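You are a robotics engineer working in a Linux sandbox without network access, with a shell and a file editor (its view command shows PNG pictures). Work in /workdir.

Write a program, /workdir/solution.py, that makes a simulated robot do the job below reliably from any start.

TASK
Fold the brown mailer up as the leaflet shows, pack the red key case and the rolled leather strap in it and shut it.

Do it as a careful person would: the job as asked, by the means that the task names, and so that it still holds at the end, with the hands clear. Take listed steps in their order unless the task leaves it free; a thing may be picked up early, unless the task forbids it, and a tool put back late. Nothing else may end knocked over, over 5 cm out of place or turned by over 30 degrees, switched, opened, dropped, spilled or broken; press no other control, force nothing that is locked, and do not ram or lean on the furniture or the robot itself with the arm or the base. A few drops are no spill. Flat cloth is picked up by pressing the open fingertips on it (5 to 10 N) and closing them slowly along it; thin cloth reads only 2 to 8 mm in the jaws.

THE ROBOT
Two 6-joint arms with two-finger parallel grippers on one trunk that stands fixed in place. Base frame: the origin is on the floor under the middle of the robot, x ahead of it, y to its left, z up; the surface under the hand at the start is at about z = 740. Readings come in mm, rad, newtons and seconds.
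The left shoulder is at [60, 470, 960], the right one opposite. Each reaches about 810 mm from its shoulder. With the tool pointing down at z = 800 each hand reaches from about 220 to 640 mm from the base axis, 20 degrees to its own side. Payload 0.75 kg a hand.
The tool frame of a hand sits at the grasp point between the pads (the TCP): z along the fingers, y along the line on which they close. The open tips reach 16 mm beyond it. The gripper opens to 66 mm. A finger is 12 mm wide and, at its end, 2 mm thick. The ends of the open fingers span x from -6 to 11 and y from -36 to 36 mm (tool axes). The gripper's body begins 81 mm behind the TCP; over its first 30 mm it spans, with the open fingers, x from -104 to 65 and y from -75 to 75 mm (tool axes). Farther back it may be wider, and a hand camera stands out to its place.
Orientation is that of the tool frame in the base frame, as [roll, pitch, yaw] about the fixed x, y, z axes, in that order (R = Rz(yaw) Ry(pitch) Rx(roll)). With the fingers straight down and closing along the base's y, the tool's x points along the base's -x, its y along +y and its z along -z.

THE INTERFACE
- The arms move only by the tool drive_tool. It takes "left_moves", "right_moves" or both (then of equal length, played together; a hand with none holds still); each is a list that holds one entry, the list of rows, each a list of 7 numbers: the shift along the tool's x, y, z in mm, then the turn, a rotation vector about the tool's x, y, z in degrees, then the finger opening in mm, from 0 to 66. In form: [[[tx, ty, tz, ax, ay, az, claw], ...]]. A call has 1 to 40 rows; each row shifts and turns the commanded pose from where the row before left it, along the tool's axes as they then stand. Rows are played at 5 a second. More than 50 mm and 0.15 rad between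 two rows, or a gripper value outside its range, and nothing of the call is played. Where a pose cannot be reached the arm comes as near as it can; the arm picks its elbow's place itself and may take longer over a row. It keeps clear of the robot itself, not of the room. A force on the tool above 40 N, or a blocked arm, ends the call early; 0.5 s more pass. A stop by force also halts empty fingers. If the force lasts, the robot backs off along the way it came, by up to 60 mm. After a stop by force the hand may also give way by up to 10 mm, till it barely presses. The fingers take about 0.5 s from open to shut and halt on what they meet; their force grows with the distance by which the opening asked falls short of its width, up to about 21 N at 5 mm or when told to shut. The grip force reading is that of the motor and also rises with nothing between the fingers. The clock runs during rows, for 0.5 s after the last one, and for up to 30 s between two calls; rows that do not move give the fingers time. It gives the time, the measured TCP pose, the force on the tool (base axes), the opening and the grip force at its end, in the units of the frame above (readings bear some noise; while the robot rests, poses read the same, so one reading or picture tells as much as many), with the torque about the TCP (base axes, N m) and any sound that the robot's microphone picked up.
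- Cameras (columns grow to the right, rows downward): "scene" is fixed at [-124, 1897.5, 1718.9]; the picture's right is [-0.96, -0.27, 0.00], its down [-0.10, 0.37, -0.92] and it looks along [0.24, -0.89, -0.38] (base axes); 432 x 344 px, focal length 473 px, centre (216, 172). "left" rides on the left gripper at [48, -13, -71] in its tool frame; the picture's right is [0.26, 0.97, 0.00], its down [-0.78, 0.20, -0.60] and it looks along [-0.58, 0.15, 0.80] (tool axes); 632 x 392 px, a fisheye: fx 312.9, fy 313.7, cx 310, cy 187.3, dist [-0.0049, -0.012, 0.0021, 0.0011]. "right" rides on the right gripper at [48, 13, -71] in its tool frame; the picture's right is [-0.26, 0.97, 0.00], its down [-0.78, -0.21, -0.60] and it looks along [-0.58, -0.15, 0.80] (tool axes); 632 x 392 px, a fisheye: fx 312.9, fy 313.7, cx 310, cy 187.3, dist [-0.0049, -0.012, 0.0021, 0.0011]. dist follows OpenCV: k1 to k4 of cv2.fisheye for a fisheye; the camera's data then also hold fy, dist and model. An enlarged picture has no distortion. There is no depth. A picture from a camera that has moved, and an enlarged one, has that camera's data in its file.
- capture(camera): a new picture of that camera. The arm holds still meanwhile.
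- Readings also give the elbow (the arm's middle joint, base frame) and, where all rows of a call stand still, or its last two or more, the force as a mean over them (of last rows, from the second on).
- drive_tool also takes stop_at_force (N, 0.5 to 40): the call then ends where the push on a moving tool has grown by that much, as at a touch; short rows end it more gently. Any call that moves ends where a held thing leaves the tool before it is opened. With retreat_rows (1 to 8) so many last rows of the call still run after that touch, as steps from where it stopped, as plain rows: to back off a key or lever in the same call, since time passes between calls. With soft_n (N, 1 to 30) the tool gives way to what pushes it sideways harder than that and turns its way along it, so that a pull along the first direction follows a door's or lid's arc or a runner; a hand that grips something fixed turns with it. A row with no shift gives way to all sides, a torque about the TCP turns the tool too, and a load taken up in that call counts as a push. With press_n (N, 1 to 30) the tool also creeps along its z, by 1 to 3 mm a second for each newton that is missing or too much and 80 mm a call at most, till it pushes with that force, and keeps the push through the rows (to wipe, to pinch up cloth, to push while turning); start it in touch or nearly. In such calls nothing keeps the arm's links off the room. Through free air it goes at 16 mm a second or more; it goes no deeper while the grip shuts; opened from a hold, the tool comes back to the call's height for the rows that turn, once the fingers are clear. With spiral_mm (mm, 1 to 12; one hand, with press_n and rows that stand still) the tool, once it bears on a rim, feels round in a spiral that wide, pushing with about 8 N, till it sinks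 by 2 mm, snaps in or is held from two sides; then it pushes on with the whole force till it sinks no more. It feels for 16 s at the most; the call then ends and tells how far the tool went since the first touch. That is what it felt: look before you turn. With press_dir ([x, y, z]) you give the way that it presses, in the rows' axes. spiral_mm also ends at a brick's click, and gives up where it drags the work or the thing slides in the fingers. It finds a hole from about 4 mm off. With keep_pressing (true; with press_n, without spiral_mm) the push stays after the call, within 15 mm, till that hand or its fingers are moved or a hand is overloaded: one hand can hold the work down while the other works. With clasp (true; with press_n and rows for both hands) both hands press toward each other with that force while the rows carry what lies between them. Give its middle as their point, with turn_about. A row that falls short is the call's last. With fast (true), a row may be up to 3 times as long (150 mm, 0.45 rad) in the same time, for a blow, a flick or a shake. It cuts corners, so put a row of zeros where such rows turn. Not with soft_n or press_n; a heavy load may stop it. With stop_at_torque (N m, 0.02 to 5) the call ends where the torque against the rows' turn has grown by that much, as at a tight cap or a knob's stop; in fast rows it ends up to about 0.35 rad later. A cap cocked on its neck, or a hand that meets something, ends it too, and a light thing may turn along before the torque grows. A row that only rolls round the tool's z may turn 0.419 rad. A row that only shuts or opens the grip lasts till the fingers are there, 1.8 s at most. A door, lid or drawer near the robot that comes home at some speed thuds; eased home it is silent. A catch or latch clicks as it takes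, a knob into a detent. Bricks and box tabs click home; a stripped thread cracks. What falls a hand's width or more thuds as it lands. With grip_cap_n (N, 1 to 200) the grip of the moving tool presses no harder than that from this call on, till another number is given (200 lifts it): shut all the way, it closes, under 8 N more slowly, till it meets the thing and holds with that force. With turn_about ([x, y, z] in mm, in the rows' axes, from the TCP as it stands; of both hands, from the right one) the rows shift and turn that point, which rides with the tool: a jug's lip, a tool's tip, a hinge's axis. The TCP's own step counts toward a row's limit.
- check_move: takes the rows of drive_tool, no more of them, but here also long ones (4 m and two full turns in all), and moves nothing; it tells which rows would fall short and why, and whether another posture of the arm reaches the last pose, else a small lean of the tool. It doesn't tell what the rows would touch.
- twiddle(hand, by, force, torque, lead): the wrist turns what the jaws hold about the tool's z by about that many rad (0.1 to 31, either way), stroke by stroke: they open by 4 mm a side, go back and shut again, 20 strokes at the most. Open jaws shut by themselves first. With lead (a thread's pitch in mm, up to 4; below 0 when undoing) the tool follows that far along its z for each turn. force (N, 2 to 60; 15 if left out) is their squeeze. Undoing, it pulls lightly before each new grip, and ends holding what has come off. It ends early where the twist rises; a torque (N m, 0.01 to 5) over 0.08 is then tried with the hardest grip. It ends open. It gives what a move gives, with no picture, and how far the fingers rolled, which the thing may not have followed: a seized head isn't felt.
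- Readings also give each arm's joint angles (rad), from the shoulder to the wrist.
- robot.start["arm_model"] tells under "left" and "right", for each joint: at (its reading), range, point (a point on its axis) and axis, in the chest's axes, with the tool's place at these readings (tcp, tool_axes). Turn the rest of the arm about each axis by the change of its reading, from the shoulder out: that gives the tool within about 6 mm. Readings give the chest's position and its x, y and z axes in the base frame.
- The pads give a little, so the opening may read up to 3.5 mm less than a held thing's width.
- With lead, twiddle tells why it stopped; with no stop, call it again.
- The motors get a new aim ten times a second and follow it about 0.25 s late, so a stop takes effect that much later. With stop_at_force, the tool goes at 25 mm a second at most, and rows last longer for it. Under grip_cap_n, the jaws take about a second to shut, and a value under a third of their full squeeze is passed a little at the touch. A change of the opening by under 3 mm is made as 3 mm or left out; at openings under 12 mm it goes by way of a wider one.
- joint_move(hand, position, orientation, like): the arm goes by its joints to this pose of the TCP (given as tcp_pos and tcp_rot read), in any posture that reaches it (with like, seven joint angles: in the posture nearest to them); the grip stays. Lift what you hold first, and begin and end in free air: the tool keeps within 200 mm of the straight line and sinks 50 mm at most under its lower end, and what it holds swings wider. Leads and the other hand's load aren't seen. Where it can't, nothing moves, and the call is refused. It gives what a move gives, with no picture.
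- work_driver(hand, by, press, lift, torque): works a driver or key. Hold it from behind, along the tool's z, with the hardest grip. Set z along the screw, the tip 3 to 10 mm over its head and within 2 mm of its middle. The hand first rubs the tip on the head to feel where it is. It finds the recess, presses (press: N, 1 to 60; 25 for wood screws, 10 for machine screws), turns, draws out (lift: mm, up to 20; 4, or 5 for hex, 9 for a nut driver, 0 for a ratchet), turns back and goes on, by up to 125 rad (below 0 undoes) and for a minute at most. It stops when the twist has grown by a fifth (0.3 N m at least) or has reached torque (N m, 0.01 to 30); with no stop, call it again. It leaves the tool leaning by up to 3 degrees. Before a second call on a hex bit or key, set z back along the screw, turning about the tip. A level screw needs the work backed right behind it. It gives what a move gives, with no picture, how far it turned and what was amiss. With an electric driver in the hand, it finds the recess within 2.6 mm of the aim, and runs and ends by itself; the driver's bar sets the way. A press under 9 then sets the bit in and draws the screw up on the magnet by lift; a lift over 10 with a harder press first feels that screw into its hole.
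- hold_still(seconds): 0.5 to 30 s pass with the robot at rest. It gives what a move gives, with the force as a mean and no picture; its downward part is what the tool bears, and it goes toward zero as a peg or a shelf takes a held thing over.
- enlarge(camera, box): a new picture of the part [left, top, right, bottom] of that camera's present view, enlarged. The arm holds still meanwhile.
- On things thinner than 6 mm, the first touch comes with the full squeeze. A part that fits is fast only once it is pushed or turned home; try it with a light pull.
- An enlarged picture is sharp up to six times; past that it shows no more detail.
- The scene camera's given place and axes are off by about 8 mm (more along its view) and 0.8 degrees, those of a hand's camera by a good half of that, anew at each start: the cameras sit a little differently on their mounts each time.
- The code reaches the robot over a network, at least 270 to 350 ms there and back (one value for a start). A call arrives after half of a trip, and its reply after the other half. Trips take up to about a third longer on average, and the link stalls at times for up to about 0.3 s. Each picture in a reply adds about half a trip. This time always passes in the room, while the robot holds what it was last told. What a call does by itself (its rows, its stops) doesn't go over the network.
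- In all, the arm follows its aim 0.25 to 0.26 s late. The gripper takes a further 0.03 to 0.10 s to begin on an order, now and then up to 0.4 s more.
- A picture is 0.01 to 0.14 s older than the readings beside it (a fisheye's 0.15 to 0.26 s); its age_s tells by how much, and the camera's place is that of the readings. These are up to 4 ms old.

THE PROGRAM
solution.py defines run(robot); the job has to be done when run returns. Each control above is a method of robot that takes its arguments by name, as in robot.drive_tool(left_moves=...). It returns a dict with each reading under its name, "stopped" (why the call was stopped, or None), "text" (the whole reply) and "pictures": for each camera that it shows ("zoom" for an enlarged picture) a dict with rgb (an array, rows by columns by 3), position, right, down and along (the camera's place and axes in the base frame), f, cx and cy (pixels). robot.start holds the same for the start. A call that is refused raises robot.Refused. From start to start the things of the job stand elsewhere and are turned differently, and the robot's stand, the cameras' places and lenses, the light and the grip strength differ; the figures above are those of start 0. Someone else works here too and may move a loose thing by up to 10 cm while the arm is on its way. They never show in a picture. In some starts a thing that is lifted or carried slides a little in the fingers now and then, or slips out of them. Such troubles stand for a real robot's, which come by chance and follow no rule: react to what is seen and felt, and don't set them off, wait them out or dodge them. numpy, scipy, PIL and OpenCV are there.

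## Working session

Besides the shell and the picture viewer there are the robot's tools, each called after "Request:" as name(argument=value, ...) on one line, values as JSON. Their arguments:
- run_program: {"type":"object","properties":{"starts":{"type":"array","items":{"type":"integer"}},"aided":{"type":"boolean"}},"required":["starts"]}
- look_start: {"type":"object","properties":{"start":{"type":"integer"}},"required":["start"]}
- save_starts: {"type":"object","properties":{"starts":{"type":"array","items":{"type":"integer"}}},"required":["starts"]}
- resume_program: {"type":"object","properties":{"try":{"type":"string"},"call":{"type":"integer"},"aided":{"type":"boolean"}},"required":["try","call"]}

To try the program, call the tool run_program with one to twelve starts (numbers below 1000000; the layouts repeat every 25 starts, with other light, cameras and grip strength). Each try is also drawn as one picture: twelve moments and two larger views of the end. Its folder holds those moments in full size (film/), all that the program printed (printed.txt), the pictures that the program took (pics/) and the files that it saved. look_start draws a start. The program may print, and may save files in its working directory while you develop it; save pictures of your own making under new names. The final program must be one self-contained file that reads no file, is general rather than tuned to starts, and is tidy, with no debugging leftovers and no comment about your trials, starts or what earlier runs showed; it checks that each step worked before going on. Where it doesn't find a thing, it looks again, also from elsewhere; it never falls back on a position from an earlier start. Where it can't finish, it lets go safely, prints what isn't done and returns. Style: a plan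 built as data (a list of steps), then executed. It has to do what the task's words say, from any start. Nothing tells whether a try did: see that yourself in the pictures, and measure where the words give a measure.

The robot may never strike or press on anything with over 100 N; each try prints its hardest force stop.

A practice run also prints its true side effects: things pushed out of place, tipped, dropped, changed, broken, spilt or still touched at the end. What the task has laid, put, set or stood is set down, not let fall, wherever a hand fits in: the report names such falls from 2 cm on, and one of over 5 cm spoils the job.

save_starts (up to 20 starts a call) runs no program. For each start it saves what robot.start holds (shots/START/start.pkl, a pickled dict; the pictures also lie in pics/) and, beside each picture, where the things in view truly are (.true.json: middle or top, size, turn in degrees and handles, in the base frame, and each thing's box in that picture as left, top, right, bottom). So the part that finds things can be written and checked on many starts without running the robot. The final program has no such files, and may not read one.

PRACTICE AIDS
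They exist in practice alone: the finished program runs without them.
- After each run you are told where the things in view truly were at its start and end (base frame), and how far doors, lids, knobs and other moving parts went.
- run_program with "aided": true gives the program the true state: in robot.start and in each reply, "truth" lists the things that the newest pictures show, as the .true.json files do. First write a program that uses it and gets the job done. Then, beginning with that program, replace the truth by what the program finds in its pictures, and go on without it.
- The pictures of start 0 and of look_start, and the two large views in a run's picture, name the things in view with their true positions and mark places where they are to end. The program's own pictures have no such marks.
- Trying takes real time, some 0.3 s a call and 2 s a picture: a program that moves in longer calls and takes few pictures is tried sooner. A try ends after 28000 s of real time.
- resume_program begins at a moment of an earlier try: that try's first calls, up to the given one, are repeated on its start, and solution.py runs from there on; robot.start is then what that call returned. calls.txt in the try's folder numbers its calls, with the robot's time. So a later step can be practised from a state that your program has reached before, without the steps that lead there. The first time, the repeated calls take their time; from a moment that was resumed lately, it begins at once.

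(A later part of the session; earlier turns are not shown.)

```bash
cd /workdir && cat core.py model.py
```

```text
import itertools
import re
from typing import Callable, NamedTuple

import cv2
import numpy as np
from scipy.optimize import least_squares
from scipy.spatial.transform import Rotation as Rot

TABLE = 740.0                      # height of the work top
HANDS = ('left', 'right')
SIDE = {'left': 1, 'right': -1}
OTHER = {'left': 'right', 'right': 'left'}
TIP = 16.0                         # the fingertips' reach beyond the TCP


class Trouble(Exception):
    """A step did not work, and could not be put right."""


# ---------------------------------------------------------------- geometry

def cos(deg):
    return np.cos(np.radians(deg))


def sin(deg):
    return np.sin(np.radians(deg))


def rx(deg):
    c, s = cos(deg), sin(deg)
    return np.array([[1, 0, 0], [0, c, -s], [0, s, c]])


def ry(deg):
    c, s = cos(deg), sin(deg)
    return np.array([[c, 0, s], [0, 1, 0], [-s, 0, c]])


def rz(deg):
    c, s = cos(deg), sin(deg)
    return np.array([[c, -s, 0], [s, c, 0], [0, 0, 1]])


def turn(vec):
    """Rotation matrix of a rotation vector in degrees."""
    return Rot.from_rotvec(vec, degrees=True).as_matrix()


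def turn_of(R):
    """Rotation vector in degrees of a rotation matrix."""
    return Rot.from_matrix(R).as_rotvec(degrees=True)


def frame(pos=(0, 0, 0), R=np.eye(3)):
    T = np.eye(4)
    T[:3, :3], T[:3, 3] = R, pos
    return T


def inv(T):
    return frame(-T[:3, :3].T @ T[:3, 3], T[:3, :3].T)


def carry(T, points):
    return np.asarray(points, float) @ T[:3, :3].T + T[:3, 3]


def between(A, B, t):
    return frame(A[:3, 3] + t * (B[:3, 3] - A[:3, 3]), A[:3, :3] @ turn(t * turn_of(A[:3, :3].T @ B[:3, :3])))


def strides(A, B, pace):
    """In how many rows a hand goes from one pose to another, at this pace in mm a row."""
    angle = np.linalg.norm(turn_of(A[:3, :3].T @ B[:3, :3]))
    return int(np.ceil(max(1, np.linalg.norm((B - A)[:3, 3]) / pace, angle / min(6.5, pace / 2.5)) - 1e-6))


def portions(n):
    return np.arange(1, n + 1) / n


def heading(T):
    return np.degrees(np.arctan2(T[1, 0], T[0, 0]))


def wrap(deg, period=360):
    return (deg + period / 2) % period - period / 2


def aim(azimuth, tilt, spin=0):
    """Tool axes: fingers tilted from straight down towards an azimuth; spin 0 has the hand camera underneath."""
    return rz(azimuth) @ ry(-tilt) @ rz(spin) @ np.diag([-1.0, 1.0, -1.0])


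# ---------------------------------------------------------------- the arms

class Arm:
    """One arm: its kinematics, the errors of its readings and the pose that it was last told.

    All poses are those of the point between the fingertips, with the tool's axes."""
    FLANGE = np.array([[0.0, 0, 1], [0, 1, 0], [-1, 0, 0]])
    MOTORS = np.eye(6) + np.outer(np.eye(6)[2], np.eye(6)[1])       # the forearm dips with the upper arm's lean

    def __init__(self, hand, start):
        self.hand = hand
        model = start['arm_model'][hand]
        points = np.array(model['point'], float)
        self.shoulder = points[1] + start['chest position']
        self.upper = np.linalg.norm(points[3] - points[1])
        self.fore = np.linalg.norm(points[5] - points[3])
        self.wrist = np.linalg.norm(model['tcp'] - points[5]) + TIP
        self.offsets = np.zeros(6)          # true joint angles less read ones, degrees
        self.shift = np.zeros(3)            # true place of the shoulder less the read one
        self.mount = np.zeros(6)            # the camera's shift (mm) and turn (degrees) on its mount
        axes = Rot.from_matrix(np.array(model['tool_axes']).T).as_matrix()
        self.told = frame(np.add(model['tcp'], start['chest position']) + TIP * axes[:, 2], axes)
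        self.joints = self.solve(self.told, self.posture(start))
        self.drift = np.zeros(6)            # which way each motor last turned, -1 to 1
        self.trim = np.zeros(6)             # what has to be added to the motors' aim to get them there
        self.aimed = self.joints
        self.goal = self.told
        self.width = float(start[hand + '_width'])

    def read(self, reply):
        R = Rot.from_euler('xyz', reply[self.hand + '_tcp_rot']).as_matrix()
        return frame(reply[self.hand + '_tcp_pos'] + TIP * R[:, 2], R)

    def posture(self, reply):
        j = np.degrees(reply[self.hand + '_joint angles'])
        return np.array([0, 0, 0, -SIDE[self.hand] * j[4], j[5], -SIDE[self.hand] * j[6]])

    def place(self, q):
        """Pose at joint angles: waist, upper arm's lean, forearm's dip, and the wrist's roll, pitch and roll."""
        waist = rz(q[0])
        fore = waist @ ry(q[2])
        R = fore @ rx(q[3]) @ ry(q[4]) @ rx(q[5]) @ self.FLANGE
        return frame(self.shoulder + self.upper * (waist @ ry(q[1]))[:, 2] + self.fore * fore[:, 0]
                     + self.wrist * R[:, 2], R)

    def stretch(self, T):
        return np.linalg.norm(T[:3, 3] - self.wrist * T[:3, 2] - self.shoulder)

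    def solve(self, T, near):
        """Joint angles at a pose, in the wrist posture nearest to the given angles."""
        w = T[:3, 3] - self.wrist * T[:3, 2] - self.shoulder
        a, b = self.upper, self.fore
        d = min(np.linalg.norm(w), a + b - 1e-3)
        waist = np.degrees(np.arctan2(w[1], w[0]))
        rise = np.degrees(np.arctan2(w[2], np.hypot(w[0], w[1])))
        lean = 90 - rise - np.degrees(np.arccos((a * a + d * d - b * b) / (2 * a * d)))
        dip = np.degrees(np.arccos((b * b + d * d - a * a) / (2 * b * d))) - rise
        M = (rz(waist) @ ry(dip)).T @ T[:3, :3] @ self.FLANGE.T
        roll, pitch, spin = np.degrees([np.arctan2(M[1, 0], -M[2, 0]), np.arccos(np.clip(M[0, 0], -1, 1)),
                                        np.arctan2(M[0, 1], M[0, 2])])
        both = [np.array([waist, lean, dip, roll, pitch, spin]),
                np.array([waist, lean, dip, roll + 180, -pitch, spin + 180])]
        for q in both:
            q[3:] = near[3:] + wrap(q[3:] - near[3:])
        return min(both, key=lambda q: np.abs(q - near)[3:].sum())

    @staticmethod
    def margin(q):
        """By how many degrees joint angles lie within the arm's ranges, short of a straight elbow."""
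        elbow = 90 + q[2] - q[1]
        return min(79 - q[1], elbow - 16, 160 - elbow, 174 - abs(q[3]), q[4] + 102, 123 - q[4], 174 - abs(q[5]))

    def true(self, T):
        """Where the hand truly is when it reads T."""
        return frame(self.shift) @ self.place(self.solve(T, self.joints) + self.offsets)

    def reach(self, T, near):
        """The joint readings at which the hand truly is at T."""
        return self.solve(frame(-self.shift) @ T, near + self.offsets) - self.offsets

    def posture_for(self, poses):
        """The joint readings at the first of these poses from which the arm gets through all of them most easily."""
        dense = [between(A, B, t) for A, B in zip(poses, poses[1:]) for t in portions(strides(A, B, 40))]
        nears = itertools.product([0], [0], [0], (-120, 0, 120), (-60, 60), (-120, 0, 120))
        firsts = {tuple(q.round()): q for q in (self.reach(poses[0], np.array(near, float)) for near in nears)}
        choices = []
        for first in firsts.values():
            way = [first]
            for T in dense if self.margin(first) > 0 else []:
                way.append(self.reach(T, way[-1]))
            effort = np.abs(first - self.joints)[3:].sum() / 4 + 20 * (first[4] * self.joints[4] < 0)
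            choices.append((40 * min(4, *map(self.margin, way)) - effort, first))
        return max(choices, key=lambda c: c[0])[1]

    def swing(self, start, end, t):
        """Joint readings part of the way between two sets: the wrist turns evenly, and the fingertips go straight."""
        q = start + t * (end - start)
        tip = (1 - t) * self.place(start)[:3, 3] + t * self.place(end)[:3, 3]
        for _ in range(6):
            here = self.place(q)[:3, 3]
            rates = np.column_stack([self.place(q + step)[:3, 3] - here for step in np.eye(6)[:3]])
            q[:3] += np.clip(np.linalg.solve(rates, tip - here), -10, 10)
        return q

    def small_step(self, p, q):
        step = inv(self.place(p)) @ self.place(q)
        return np.linalg.norm(step[:3, 3]) < 36 and np.linalg.norm(turn_of(step[:3, :3])) < 7 and np.abs(q - p).max() < 12

    def approach(self, stop):
        """Three even steps from here to a stop."""
        return [(self.joints + t * (stop[0] - self.joints), stop[1]) for t in (1 / 3, 2 / 3, 1)]

    def row_to(self, joints, width):
        """The row that takes the arm to these readings, against its sag and its friction."""
        T = self.place(joints)
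        lever = np.linalg.norm((T[:3, 3] - 150 * T[:3, 2] - self.shoulder)[:2])
        forearm = lever - self.upper * np.sin(np.radians(joints[1]))
        outward = T[:2, 2] @ rz(joints[0])[:2, 0]
        sag = np.array([0, 0.0017 * (lever - 430), 0.0021 * (forearm - 250), 0, -0.46 * outward, 0])
        slack = np.array([0.15, 0.16 + 0.0013 * lever, 0.4, 0.14, 0.14, 0.14])
        aimed = joints + self.MOTORS @ (self.trim - sag)
        self.drift = np.clip(self.drift + np.linalg.solve(self.MOTORS, aimed - self.aimed) / 0.1, -1, 1)
        told = self.place(aimed + self.MOTORS @ (slack * self.drift))
        back = frame((0, 0, -TIP))
        step = inv(self.told @ back) @ told @ back
        self.told, self.aimed, self.joints, self.width = told, aimed, joints, float(width)
        return [*map(float, step[:3, 3]), *map(float, turn_of(step[:3, :3])), self.width]


class Rig:
    """The robot, driven by true poses."""

    def __init__(self, robot):
        self.robot = robot
        self.reply = robot.start
        self.clicks = 0
        self.arms = {h: Arm(h, robot.start) for h in HANDS}

    def where(self, hand):
        arm = self.arms[hand]
        return arm.true(arm.read(self.reply))

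    def follow(self, paths, pace=25.0, rest=1):
        """Takes the hands along their paths, lists of (pose, opening) that are played together."""
        stops = {h: [(self.arms[h].joints, self.arms[h].width)] for h in paths}
        last = {h: self.arms[h].goal for h in paths}
        for k in range(max(map(len, paths.values()))):
            legs = {h: (last[h], *path[min(k, len(path) - 1)]) for h, path in paths.items()}
            n = max(strides(A, B, pace) for A, B, _ in legs.values())
            for h, (A, B, width) in legs.items():
                for t in portions(n):
                    stops[h].append((self.arms[h].reach(between(A, B, t), stops[h][-1][0]), width))
                last[h] = B
        self.play({h: s[1:] for h, s in stops.items()}, rest)

    def travel(self, paths):
        """Takes the hands straight to the start of their paths, in a posture that suits the whole of them."""
        ends = {h: self.arms[h].posture_for([T for T, _ in path]) for h, path in paths.items()}
        for n in (1, 2, 4, 6, 9, 13, 18, 25, 34, 46, 62, 85):
            ways = {h: [self.arms[h].swing(self.arms[h].joints, end, i / n) for i in range(n + 1)] for h, end in ends.items()}
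            if all(self.arms[h].small_step(p, q) for h, way in ways.items() for p, q in zip(way, way[1:])):
                break
        stops = {h: [(q, paths[h][0][1]) for q in way[1:]] for h, way in ways.items()}
        for h, way in stops.items():
            bend = np.sign(ends[h][4])
            if bend * self.arms[h].joints[4] < 0:
                self.play({h: [stop for stop in way if bend * stop[0][4] < -12]}, 1)
                stops[h] = [stop for stop in way[:-1] if bend * stop[0][4] > 12] + way[-1:]
                self.flip(h, stops[h][0][0])
        self.play(stops, 1)

    def flip(self, hand, joints):
        """Takes the wrist through its straight position, which rows cannot do."""
        arm = self.arms[hand]
        arm.row_to(joints, arm.width)
        wrist = np.radians(joints[3:]) * (-SIDE[hand], 1, -SIDE[hand])
        self.reply = self.robot.joint_move(hand=hand, position=carry(arm.told, (0, 0, -TIP)).tolist(),
                                           orientation=Rot.from_matrix(arm.told[:3, :3]).as_euler('xyz').tolist(),
                                           like=[*map(float, self.reply[hand + '_joint angles'][:4]), *wrist.tolist()])
        if self.reply['stopped']:
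            self.resync(hand)
            raise Trouble('the arm was stopped: ' + self.reply['stopped'])

    def play(self, stops, rest):
        """Drives the arms through lists of (joint readings, opening)."""
        for h, way in stops.items():
            for joints, _ in way:
                if Arm.margin(joints) < 0:
                    raise Trouble('the %s hand cannot reach %s, joints %s' % (h, self.arms[h].place(joints)[:3, 3].round(), joints.round()))
        while any(stops.values()):
            count = 40 - rest
            length = max(map(len, stops.values()))
            stops = {h: way + way[-1:] * (length - len(way)) for h, way in stops.items()}
            rows = {h: [self.arms[h].row_to(*stop) for stop in way[:count]] for h, way in stops.items()}
            self.reply = self.robot.drive_tool(**{h + '_moves': [r + [[0.0] * 6 + r[-1][6:]] * rest] for h, r in rows.items()})
            self.clicks += sum(line.count('click') for line in self.reply['text'].split('\n') if line.startswith('heard'))
            why = self.reply['stopped'] or ('out of reach' if 'out of reach' in self.reply['text'] else None)
            if why:
                for h in stops:
                    self.resync(h)
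                row = re.search(r'row (\d+).*left the tool', self.reply['text'])
                if not row:
                    raise Trouble('the arm was stopped: ' + why)
                count = min(int(row.group(1)), *map(len, rows.values())) - 1
                stops = {h: self.arms[h].approach(way[count]) + way[count + 1:] for h, way in stops.items()}
            else:
                stops = {h: way[count:] for h, way in stops.items()}
        for h, arm in self.arms.items():
            arm.goal = frame(arm.shift) @ arm.place(arm.joints + arm.offsets)

    def learn(self, hands, gain=0.4):
        """Takes note of how far hands that stand in free air are off their goal."""
        for h in hands:
            arm = self.arms[h]
            miss = np.linalg.solve(arm.MOTORS, arm.joints - arm.solve(arm.read(self.reply), arm.joints))
            if abs(arm.joints[4]) < 25:
                miss[3] = miss[5] = 0
            arm.trim = np.clip(arm.trim + gain * miss, -1.5, 1.5)

    def true_up(self, *hands):
        """Corrects hands that stand in free air until they read their goal."""
        for _ in range(3):
            off = [h for h in hands if np.linalg.norm((self.where(h) - self.arms[h].goal)[:3, 3]) > 1.5]
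            self.learn(off, 0.7)
            if off:
                self.follow({h: [(self.arms[h].goal, self.arms[h].width)] for h in off})

    def resync(self, hand):
        arm = self.arms[hand]
        arm.told = arm.read(self.reply)
        arm.aimed = arm.joints = arm.solve(arm.told, arm.posture(self.reply))
        arm.goal, arm.drift = arm.true(arm.told), np.zeros(6)

    def picture(self, hand):
        return View(self.robot.capture(camera=hand)['pictures'][hand], self.arms[hand])


# ---------------------------------------------------------------- the mailer

def mirrored(outline):
    return outline + [(u, -v) for u, v in outline[::-1]]


def blank():
    """The panels of the flat blank: parent, a point of the crease, the way outward from it, and the outline (u, v)."""
    panels = {'floor': (None, (0, 0), (1, 0), mirrored([(-54, 88.3), (54, 88.3)])),
              'front': ('floor', (-54, 0), (-1, 0), mirrored([(-106, 0.1), (-109.2, 7.8), (-117, 11), (-117, 86), (-54, 86)])),
              'back': ('floor', (54, 0), (1, 0), mirrored([(54, 86), (117.1, 86)])),
              'lid': ('back', (117.1, 0), (1, 0), mirrored([(117.1, 78), (222.5, 78)])),
              'flap': ('lid', (221.4, 0), (1, 0), mirrored([(221.4, 72.5), (259, 72.5), (266.7, 71), (273.1, 66.6),
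                                                          (277.5, 60.2), (279, 52.5)]))}
    ear = [(57.5, 85), (57.5, 131), (61, 135), (99.5, 135), (113, 110), (115.5, 85)]
    halves = {'front ear': ('front', 85, [(-u, v) for u, v in ear]),
              'back ear': ('back', 85, ear),
              'wing': ('lid', 77.3, [(119.5, 77.3), (123, 92), (126, 98), (137, 112), (150, 123), (165, 131.5),
                                     (197, 131.5), (215.5, 77.3)]),
              'outer': ('floor', 88.3, [(-55.3, 88.3), (-55.3, 152.5), (55.3, 152.5), (55.3, 88.3)]),
              'top': ('outer', 151.3, [(-51, 151.3), (-51, 158.1), (51, 158.1), (51, 151.3)]),
              'inner': ('top', 158.1, [(-51, 158.1), (-48.5, 219.8), (48.5, 219.8), (51, 158.1)])}
    for hand, s in SIDE.items():
        for name, (parent, crease, outline) in halves.items():
            parent = hand + ' ' + parent if parent in halves else parent
            panels[hand + ' ' + name] = (parent, (0, s * crease), (0, s), [(u, s * v) for u, v in outline])
    return panels


PANELS = blank()
CARD = 3.0                         # the card's thickness


def folded(angles):
    """Where each panel of the flat blank goes, in the mailer's frame, at these crease angles."""
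    moved = {'floor': np.eye(4)}
    for name, (parent, crease, outward, _) in list(PANELS.items())[1:]:
        pivot = frame((*crease, CARD / 2))
        bend = frame(R=turn(angles.get(name, 0) * np.array([outward[1], -outward[0], 0])))
        moved[name] = moved[parent] @ pivot @ bend @ inv(pivot)
    return moved
```

```bash
cd /workdir && cat moves.py
```

```text
# ---------------------------------------------------------------- the moves
# Poses are given in the mailer's frame (u towards the lid, v to the left, z up) as for the right hand, and are
# mirrored for the left one.

class Move(NamedTuple):
    """Hands going along their paths, lists of (pose, opening) that are played together."""
    paths: dict
    pace: float = 25.0             # mm a row
    kind: str = 'plain'            # a 'travel' may change the arm's posture; an 'exact' move is corrected at its end
    holds: tuple = ()              # the range in which the opening has to read at the end
    on: str = 'mailer'             # the frame that the poses are given in


class Look(NamedTuple):
    """Some hands take a fresh look at the mailer from where they are."""
    hands: tuple


class Thing(NamedTuple):
    name: str
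    hand: str
    length: float
    width: float
    height: float
    grip: float                    # how far above its underside the fingertips take it
    aside: float                   # how far to its hand's side it lies in the mailer


CASE = Thing('key case', 'right', 85, 46, 16, 7, 37)
STRAP = Thing('leather strap', 'left', 54, 54, 22, 10, 32)
ONE_PLY, TWO_PLY, THREE_PLY = (1.0, 4.2), (3.6, 8.0), (7.0, 13.0)
TOWARDS = {'back': 1, 'front': -1}


def stop(point, R, opening=0, finger=0, on=np.eye(4)):
    """A pose and an opening that bring the middle of the jaws, or the tip of finger 1 or -1, to a point."""
    return on @ frame(np.array(point) - finger * R[:, 1] * opening / 2, R), opening


def backed(at, distance, opening=None):
    """A stop, drawn back along the fingers."""
    return at[0] @ frame((0, 0, -distance)), at[1] if opening is None else opening


def both(path):
    return {h: path for h in HANDS}


def about(point, R):
    return frame(point, R) @ frame(np.negative(point))


def grasp(hands, at, opening, reach, holds=ONE_PLY, far=110):
    """Comes along the fingers' line and shuts them at a stop."""
    def path(*stops):
        return {h: list(stops) for h in hands}
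    return [Move(path(backed(at, far, opening)), kind='travel'),
            Move(path(backed(at, reach, opening)), kind='exact'),
            Move(path(backed(at, 0, opening)), 12),
            Move(path(*[at] * 4), holds=holds)]


def release(hands, at, opening, far=110):
    return [Move({h: [at] + [backed(at, 0, opening)] * 3 for h in hands}, 10),
            Move({h: [backed(at, far, opening)] for h in hands})]


def drag_blank(grip):
    """Two fingertips press on the floor panel and take the blank along."""
    def tips(z):
        return stop((0, 0, z), aim(grip, 0), 66)
    return [Move({'right': [tips(90)]}, kind='travel'), Move({'right': [tips(12)]}, kind='exact'),
            Move({'right': [tips(-2)]}, 6), Move({'right': [tips(-2)]}, 8, on='goal'),
            Move({'right': [tips(15)]}, 8, on='goal'), Move({'right': [tips(110)]}, on='goal')]


def lift_ear(hand, wall):
    """One hand holds the flat wall down; a pad of the other is pinned on the ear's edge and takes it up."""
    k, holder = TOWARDS[wall], OTHER[hand]

    def press(z, out=0):
        return stop((80 * k, -50 - out, z), aim(90, 24), 36)

    def pad(radius, angle, z=0):
        return stop((80 * k, -85 - radius * cos(angle), z + radius * sin(angle)), aim(90, 12, -90 * k), 30, -k)
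    arc = [pad(r, a, 1) for r, a in ((35, 0), (35, 15), (37, 30), (41, 45), (44, 60), (45, 75), (44, 86))]
    return [Move({holder: [press(90, 20)], hand: [pad(70, 0, 90)]}, kind='travel'),
            Move({holder: [press(12)], hand: [pad(57, 0, 12)]}),
            Move({holder: [press(-7)]}, 8),
            Move({hand: [pad(56, 0, 5)]}, kind='exact'),
            Move({hand: [pad(54, 0, -1), pad(35, 0, -1)]}, 4),
            Move({hand: arc}, 8),
            Move({hand: [pad(50, 70), pad(62, 55), pad(75, 55, 40), pad(110, 20, 90)]}),
            Move({holder: [press(15), press(90, 20), press(120, 80)]})]


def wall_pinch(wall, angle, ear, height=44, out=16, slant=22, lead=0):
    """The jaws on a wall's ear (or, higher up, on the lid and its wing), coming from the side."""
    k, name = TOWARDS[wall], 'right %s ear' % wall
    R = folded({wall: angle + lead, name: ear})[name][:3, :3] @ aim(90 + k * slant, 90, -90 * k)
    return stop(carry(folded({wall: angle, name: ear})[name], (k * (54 + height), -85 - out, CARD / 2)), R)


def raise_wall(wall):
    """Both hands pinch the wall's ears and fold it far over, so that it springs back to about upright."""
    def sweep(start, end):
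        angles = np.linspace(start, end, 6)[1:]
        ears = np.interp(angles, (15, 60, 90, 120, 150, 170), (44, 25, 0, -22, -36, -42))
        return both([wall_pinch(wall, a, e) for a, e in zip(angles, ears)])
    flat, upright = wall_pinch(wall, 0, 44, lead=15), wall_pinch(wall, 90, 0)
    moves = grasp(HANDS, flat, 22, 45, far=90)[:-1]
    moves += [Move(both([wall_pinch(wall, 8, 44, lead=7)] * 4), holds=ONE_PLY), Move(sweep(8, 90), 14)]
    after = [Move(both([upright]), 14), Move(sweep(90, 140), 14), Move(sweep(140, 153), 14, holds=ONE_PLY),
             Move(sweep(153, 90), 14)] + release(HANDS, upright, 30, 80)
    return moves + [move._replace(on='goal') for move in after]


def overfold(hand, jaws, depth=23):
    """Moves that hook a panel from behind, sweep it round and squeeze it against its wall; and moves that leave it.

    `jaws` gives the stop for how far behind the wall the two fingers are, and how far out from the crease."""
    hook = [jaws(14, 5, 35), jaws(13, -10, 34), jaws(13, -22, 26), jaws(13, -28, 14), jaws(12, -29, 0),
            jaws(8, -28, -12), jaws(4, -22, -20), jaws(2, -12, -depth)]
    leave = [jaws(2, -12, -depth), jaws(3, -26, -20), jaws(3, -32, -8), jaws(4, -32, 10)]
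    return ([Move({hand: [jaws(20, 20, 80, 55)]}, kind='travel'),
             Move({hand: [jaws(20, 20, 68)]}, kind='exact'),
             Move({hand: [jaws(20, 20, 34)]}, 15),
             Move({hand: hook}, 8),
             Move({hand: [jaws(-1.5, -1.5, -depth)] * 4}, holds=TWO_PLY)],
            [Move({hand: leave}, 8), Move({hand: [jaws(4, -32, 50), jaws(4, -32, 80, 55)]})])


def fold_ears(hand):
    """One hand clamps the front wall; the other folds the ears on its side."""
    holder = OTHER[hand]

    def clamp(u=-54, z=34):
        return stop((u, -35, z), aim(90, 30, 180))
    moves = grasp([holder], clamp(-57), 40, 50, far=100) + [Move({holder: [clamp(), clamp(z=31)]}, 10)]
    for k in TOWARDS.values():
        def jaws(behind, before, out, up=0):
            return stop((k * (54 + (behind + before) / 2), -85 - out, 44 + up), aim(90, 70), behind - before)
        moves += sum(overfold(hand, jaws), [])
    return moves + release([holder], clamp(-55), 30, 130)


def lid_pinch(angle, roll=0):
    at, opening = wall_pinch('back', angle, 0, height=95, out=-22, slant=15)
    return about((0, -88, 0), rx(roll)) @ at, opening


def roll_side(hand, leans, scoop=True):
    """One hand holds the lid upright; the other scoops up the side, rolls it over the ears and presses it home."""
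    holder, upright = OTHER[hand], 90 + (90 - leans) / 7

    def pad(radius, angle, z=0):
        return stop((-33, -88.3 - radius * cos(angle), z + radius * sin(angle)), aim(90, 35, -90), 60, -1)

    def tips(out, z, tilt, opening):
        lean = np.interp(tilt, (12, 23, 30), (30, 14, 5))
        return stop((8, -out, z), rx(tilt) @ ry(-lean) @ aim(90, 0, -90), opening, 1)

    def press(z, out=83):
        return stop((-5, -out, z), ry(-12) @ aim(90, 14, 180))
    moves = grasp([holder], lid_pinch(leans), 50, 78) + [Move({holder: [lid_pinch(upright)]}, 10)]
    if scoop:
        lift = [pad(r, a, 2) for r, a in ((118, 15), (114, 30), (110, 45), (108, 60), (108, 72), (108, 85))]
        moves += [Move({hand: [pad(150, 0, 90)]}, kind='travel'),
                  Move({holder: [lid_pinch(upright, 5)]}),
                  Move({hand: [pad(145, 0, 5)]}, kind='exact'),
                  Move({hand: [pad(121, 0, 4)]}, 8),
                  Move({hand: [pad(120, 4, 4)], holder: [lid_pinch(upright)]}, 8),
                  Move({hand: lift}, 12),
                  Move({hand: [pad(112, 65), pad(120, 45), pad(150, 30), pad(165, 30)]})]
    over = [tips(69, 110, 36, 56), tips(52, 97, 30, 58), tips(42, 79, 23, 59), tips(39, 60, 12, 54), tips(44.5, 41, 4, 46),
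            tips(54, 28, 0, 36.5), tips(62, 20, 0, 28.5)]
    moves += [Move({hand: [tips(225, 120, 40, 30)]}, kind='travel'),
              Move({hand: [tips(215, 66, 45, 30), tips(190, 62, 50, 36)]}, kind='exact'),
              Move({hand: [tips(154, 92, 52, 44), tips(119, 109, 48, 50), tips(90, 113, 42, 54)]}, 12),
              *[Move({hand: [at]}, 7) for at in over],
              Move({hand: [tips(85, 23, 0, 0)] + [tips(85, 26, 0, 0)] * 3}),
              Move({hand: [tips(77, 23, 0, 16)] * 2 + [tips(85, 27, 0, 0)] * 4}, holds=THREE_PLY),
              Move({hand: [tips(85, 17, 0, 0)]}, 5),
              Move({hand: [tips(77, 17, 0, 16)] * 3}),
              Move({hand: [tips(77, 30, 0, 16)] + [tips(85, 28, 0, 0)] * 4}, holds=THREE_PLY),
              Move({hand: [tips(85, 18, 0, 0)]}, 5),
              Move({hand: [tips(72, 18, 0, 26)] * 3}),
              Move({hand: [tips(72, 100, 0, 26), tips(115, 130, 0, 26)]}),
              Move({hand: [press(130, 130)]}, kind='travel'),
              Move({hand: [press(81)]}, kind='exact'),
              Move({hand: [press(58), press(54), press(54)]}, 5),
              Move({hand: [press(80), press(130, 130)]})]
    return moves + release([holder], lid_pinch(89), 40)


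def jaws_on(thing, u, v, z, opening=0, tip=0):
    """The jaws across a thing whose lowest edge is at height z, and which is tipped about its length."""
    on = frame((u, v, z + thing.width / 2 * sin(tip)), rx(-tip))
    return stop((0, 0, thing.grip), aim(0, 17, 180), opening, on=on)


def pick_up(thing):
    def at(z, opening=0):
        return {thing.hand: [jaws_on(thing, 0, 0, z, opening)]}
    holds = (thing.width - 6, thing.width + 3)
    moves = [Move(at(30, 66), kind='exact'), Move(at(0, 66), 10), Move({thing.hand: at(0)[thing.hand] * 4}, holds=holds),
             Move(at(30), 10, holds=holds)]
    return [move._replace(on=thing.name) for move in moves]


def put_in(thing):
    """Sets a thing down on its hand's side of the floor, tipped a little so that the finger clears the wall."""
    def at(u, v, z, opening=0, tip=12):
        return jaws_on(thing, u, v, z, opening, tip)
    hand, u, v, loose = thing.hand, 2.5, -thing.aside, thing.width + 6
    holds = (thing.width - 6, thing.width + 3)
    return [Move({hand: [at(-25, -170, 90, tip=0)]}, kind='travel', holds=holds),
            Move({hand: [at(-15, v, 90), at(u, v, 78)]}, 18, kind='exact', holds=holds),
            Move({hand: [at(u, v, 15)]}, 12, kind='exact'),
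            Move({hand: [at(u, v, CARD)]}, 4, holds=holds),
            Move({hand: [at(u, v, CARD, loose)] * 4}),
            Move({hand: [at(u, v, 30, loose), at(u - 8, v, 80, loose), at(-40, v - 60, 130, loose, 0)]}, 15)]


def crease_flap(hand, leans):
    """One hand holds the lid; the other pinches the flap from the side and twists it over."""
    holder = OTHER[hand]

    def pinch(angle):
        on = folded({'back': 90, 'flap': angle})['flap']
        return stop((221.4 + 34, -52, CARD / 2), aim(90, 90, -90), on=on)
    moves = grasp([holder], lid_pinch(leans), 50, 78) + [Move({holder: [lid_pinch(90)]}, 10)]
    moves += grasp([hand], pinch(0), 40, 45)
    moves += [Move({hand: [pinch(a) for a in range(15, 121, 15)]}, 14, holds=ONE_PLY),
              Move({hand: [pinch(a) for a in (105, 90, 75, 62)]}, 14)]
    return moves + release([hand], pinch(62), 24) + release([holder], lid_pinch(89), 40)


def twist_wings(leans):
    """Both hands pinch the wings, and each in turn twists its own towards the robot."""
    def pinch(angle, lid=90):
        on = folded({'back': lid, 'right wing': angle})['right wing']
        return stop((168, -77.3 - 24, CARD / 2), aim(112, 90, -90), on=on)
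    moves = grasp(HANDS, pinch(0, leans), 40, 48, far=90)
    after = [Move(both([pinch(a) for a in (0, 15, 30, 45)]), 14, holds=ONE_PLY)]
    for hand in HANDS:
        after += [Move({hand: [pinch(a) for a in (60, 75, 90, 102, 114)]}, 14, holds=ONE_PLY),
                  Move({hand: [pinch(a) for a in (100, 85, 70, 55)]}, 14)]
    after += release(HANDS, pinch(55), 24, 80)
    return moves + [move._replace(on='goal') for move in after]


def squeeze_wings(leans):
    """Both hands sweep the wings in and squeeze them against the lid."""
    def jaws(behind, before, out):
        return stop((54 + 55 * cos(leans) + (behind + before) / 2, -77.3 - out, 120), aim(90, 80), behind - before)
    sweep = [jaws(13, -31, 24), jaws(13, -32, 12), jaws(12, -32, 0), jaws(8, -30, -12), jaws(4, -22, -20), jaws(2, -12, -23)]
    return [Move(both([jaws(13, -31, 100)]), kind='travel'),
            Move(both([jaws(13, -31, 50)]), kind='exact'),
            Move(both(sweep), 8),
            Move(both([jaws(-1.5, -1.5, -23)] * 4), holds=TWO_PLY),
            Move(both([jaws(2, -12, -23), jaws(3, -26, -20), jaws(3, -32, -8), jaws(4, -32, 10)]), 8),
            Move(both([jaws(4, -32, 50), jaws(4, -32, 110)]))]


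def shut_lid(hand, leans):
    """One hand backs the mailer; a fingertip of the other steers the flap in, and the second presses the lid home."""
    holder, backstop = OTHER[hand], stop((57, -15, 52), aim(112, 60))

    def tip(finger, point, opening, tilt):
        R = ry(-tilt) @ aim(90, 14, 190)
        return stop(np.add(point, 6 * R[:, 0]), R, opening, finger)

    def on(panel, u, lid, flap=0):
        return carry(folded({'back': 90, 'lid': lid, 'flap': flap})[panel], (u, 0, 0))

    def steer(lid, flap, tilt):
        return tip(-1, on('flap', 221.4 + 28, lid, flap), 48, tilt)

    def press(lid, opening, tilt):
        return tip(1, on('lid', 221.4 - 45, lid), opening, tilt)
    start = steer(leans - 90, 60, 0)
    down = [steer(a, 66 + a / 2, max(0, a / 3)) for a in np.linspace(leans - 90, 30, 4)]
    return [Move({hand: [backed(start, 45)], holder: [backed(backstop, 130)]}, kind='travel'),
            Move({hand: [backed(start, 15)], holder: [backed(backstop, 20)]}, kind='exact'),
            Move({holder: [backstop]}, 8),
            Move({hand: down}, 8),
            Move({hand: [steer(40, 100, 18), steer(47, 114, 24)]}, 6),
            Move({hand: [steer(55, 122, 28)]}, 6),
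            Move({hand: [steer(63, 122, 28), steer(70, 116, 26)]}, 6),
            Move({hand: [press(75, 46, 14)]}, 5),
            Move({hand: [press(79, 62, 0), press(85, 62, 0), press(91, 62, 0)]}, 5),
            Move({hand: [tip(1, (-6, 0, 85), 62, 0)]}, 10),
            Move({hand: [tip(1, (-40, 0, 85), 0, 0), tip(1, (-40, 0, 70), 0, 0)]}),
            Move({hand: [tip(1, (-40, 0, 60), 0, 0)] * 2}, 5),
            Move({hand: [tip(1, (-40, 0, 80), 0, 0), tip(1, (-40, -60, 170), 0, 0)], holder: [backed(backstop, 130)]})]
```

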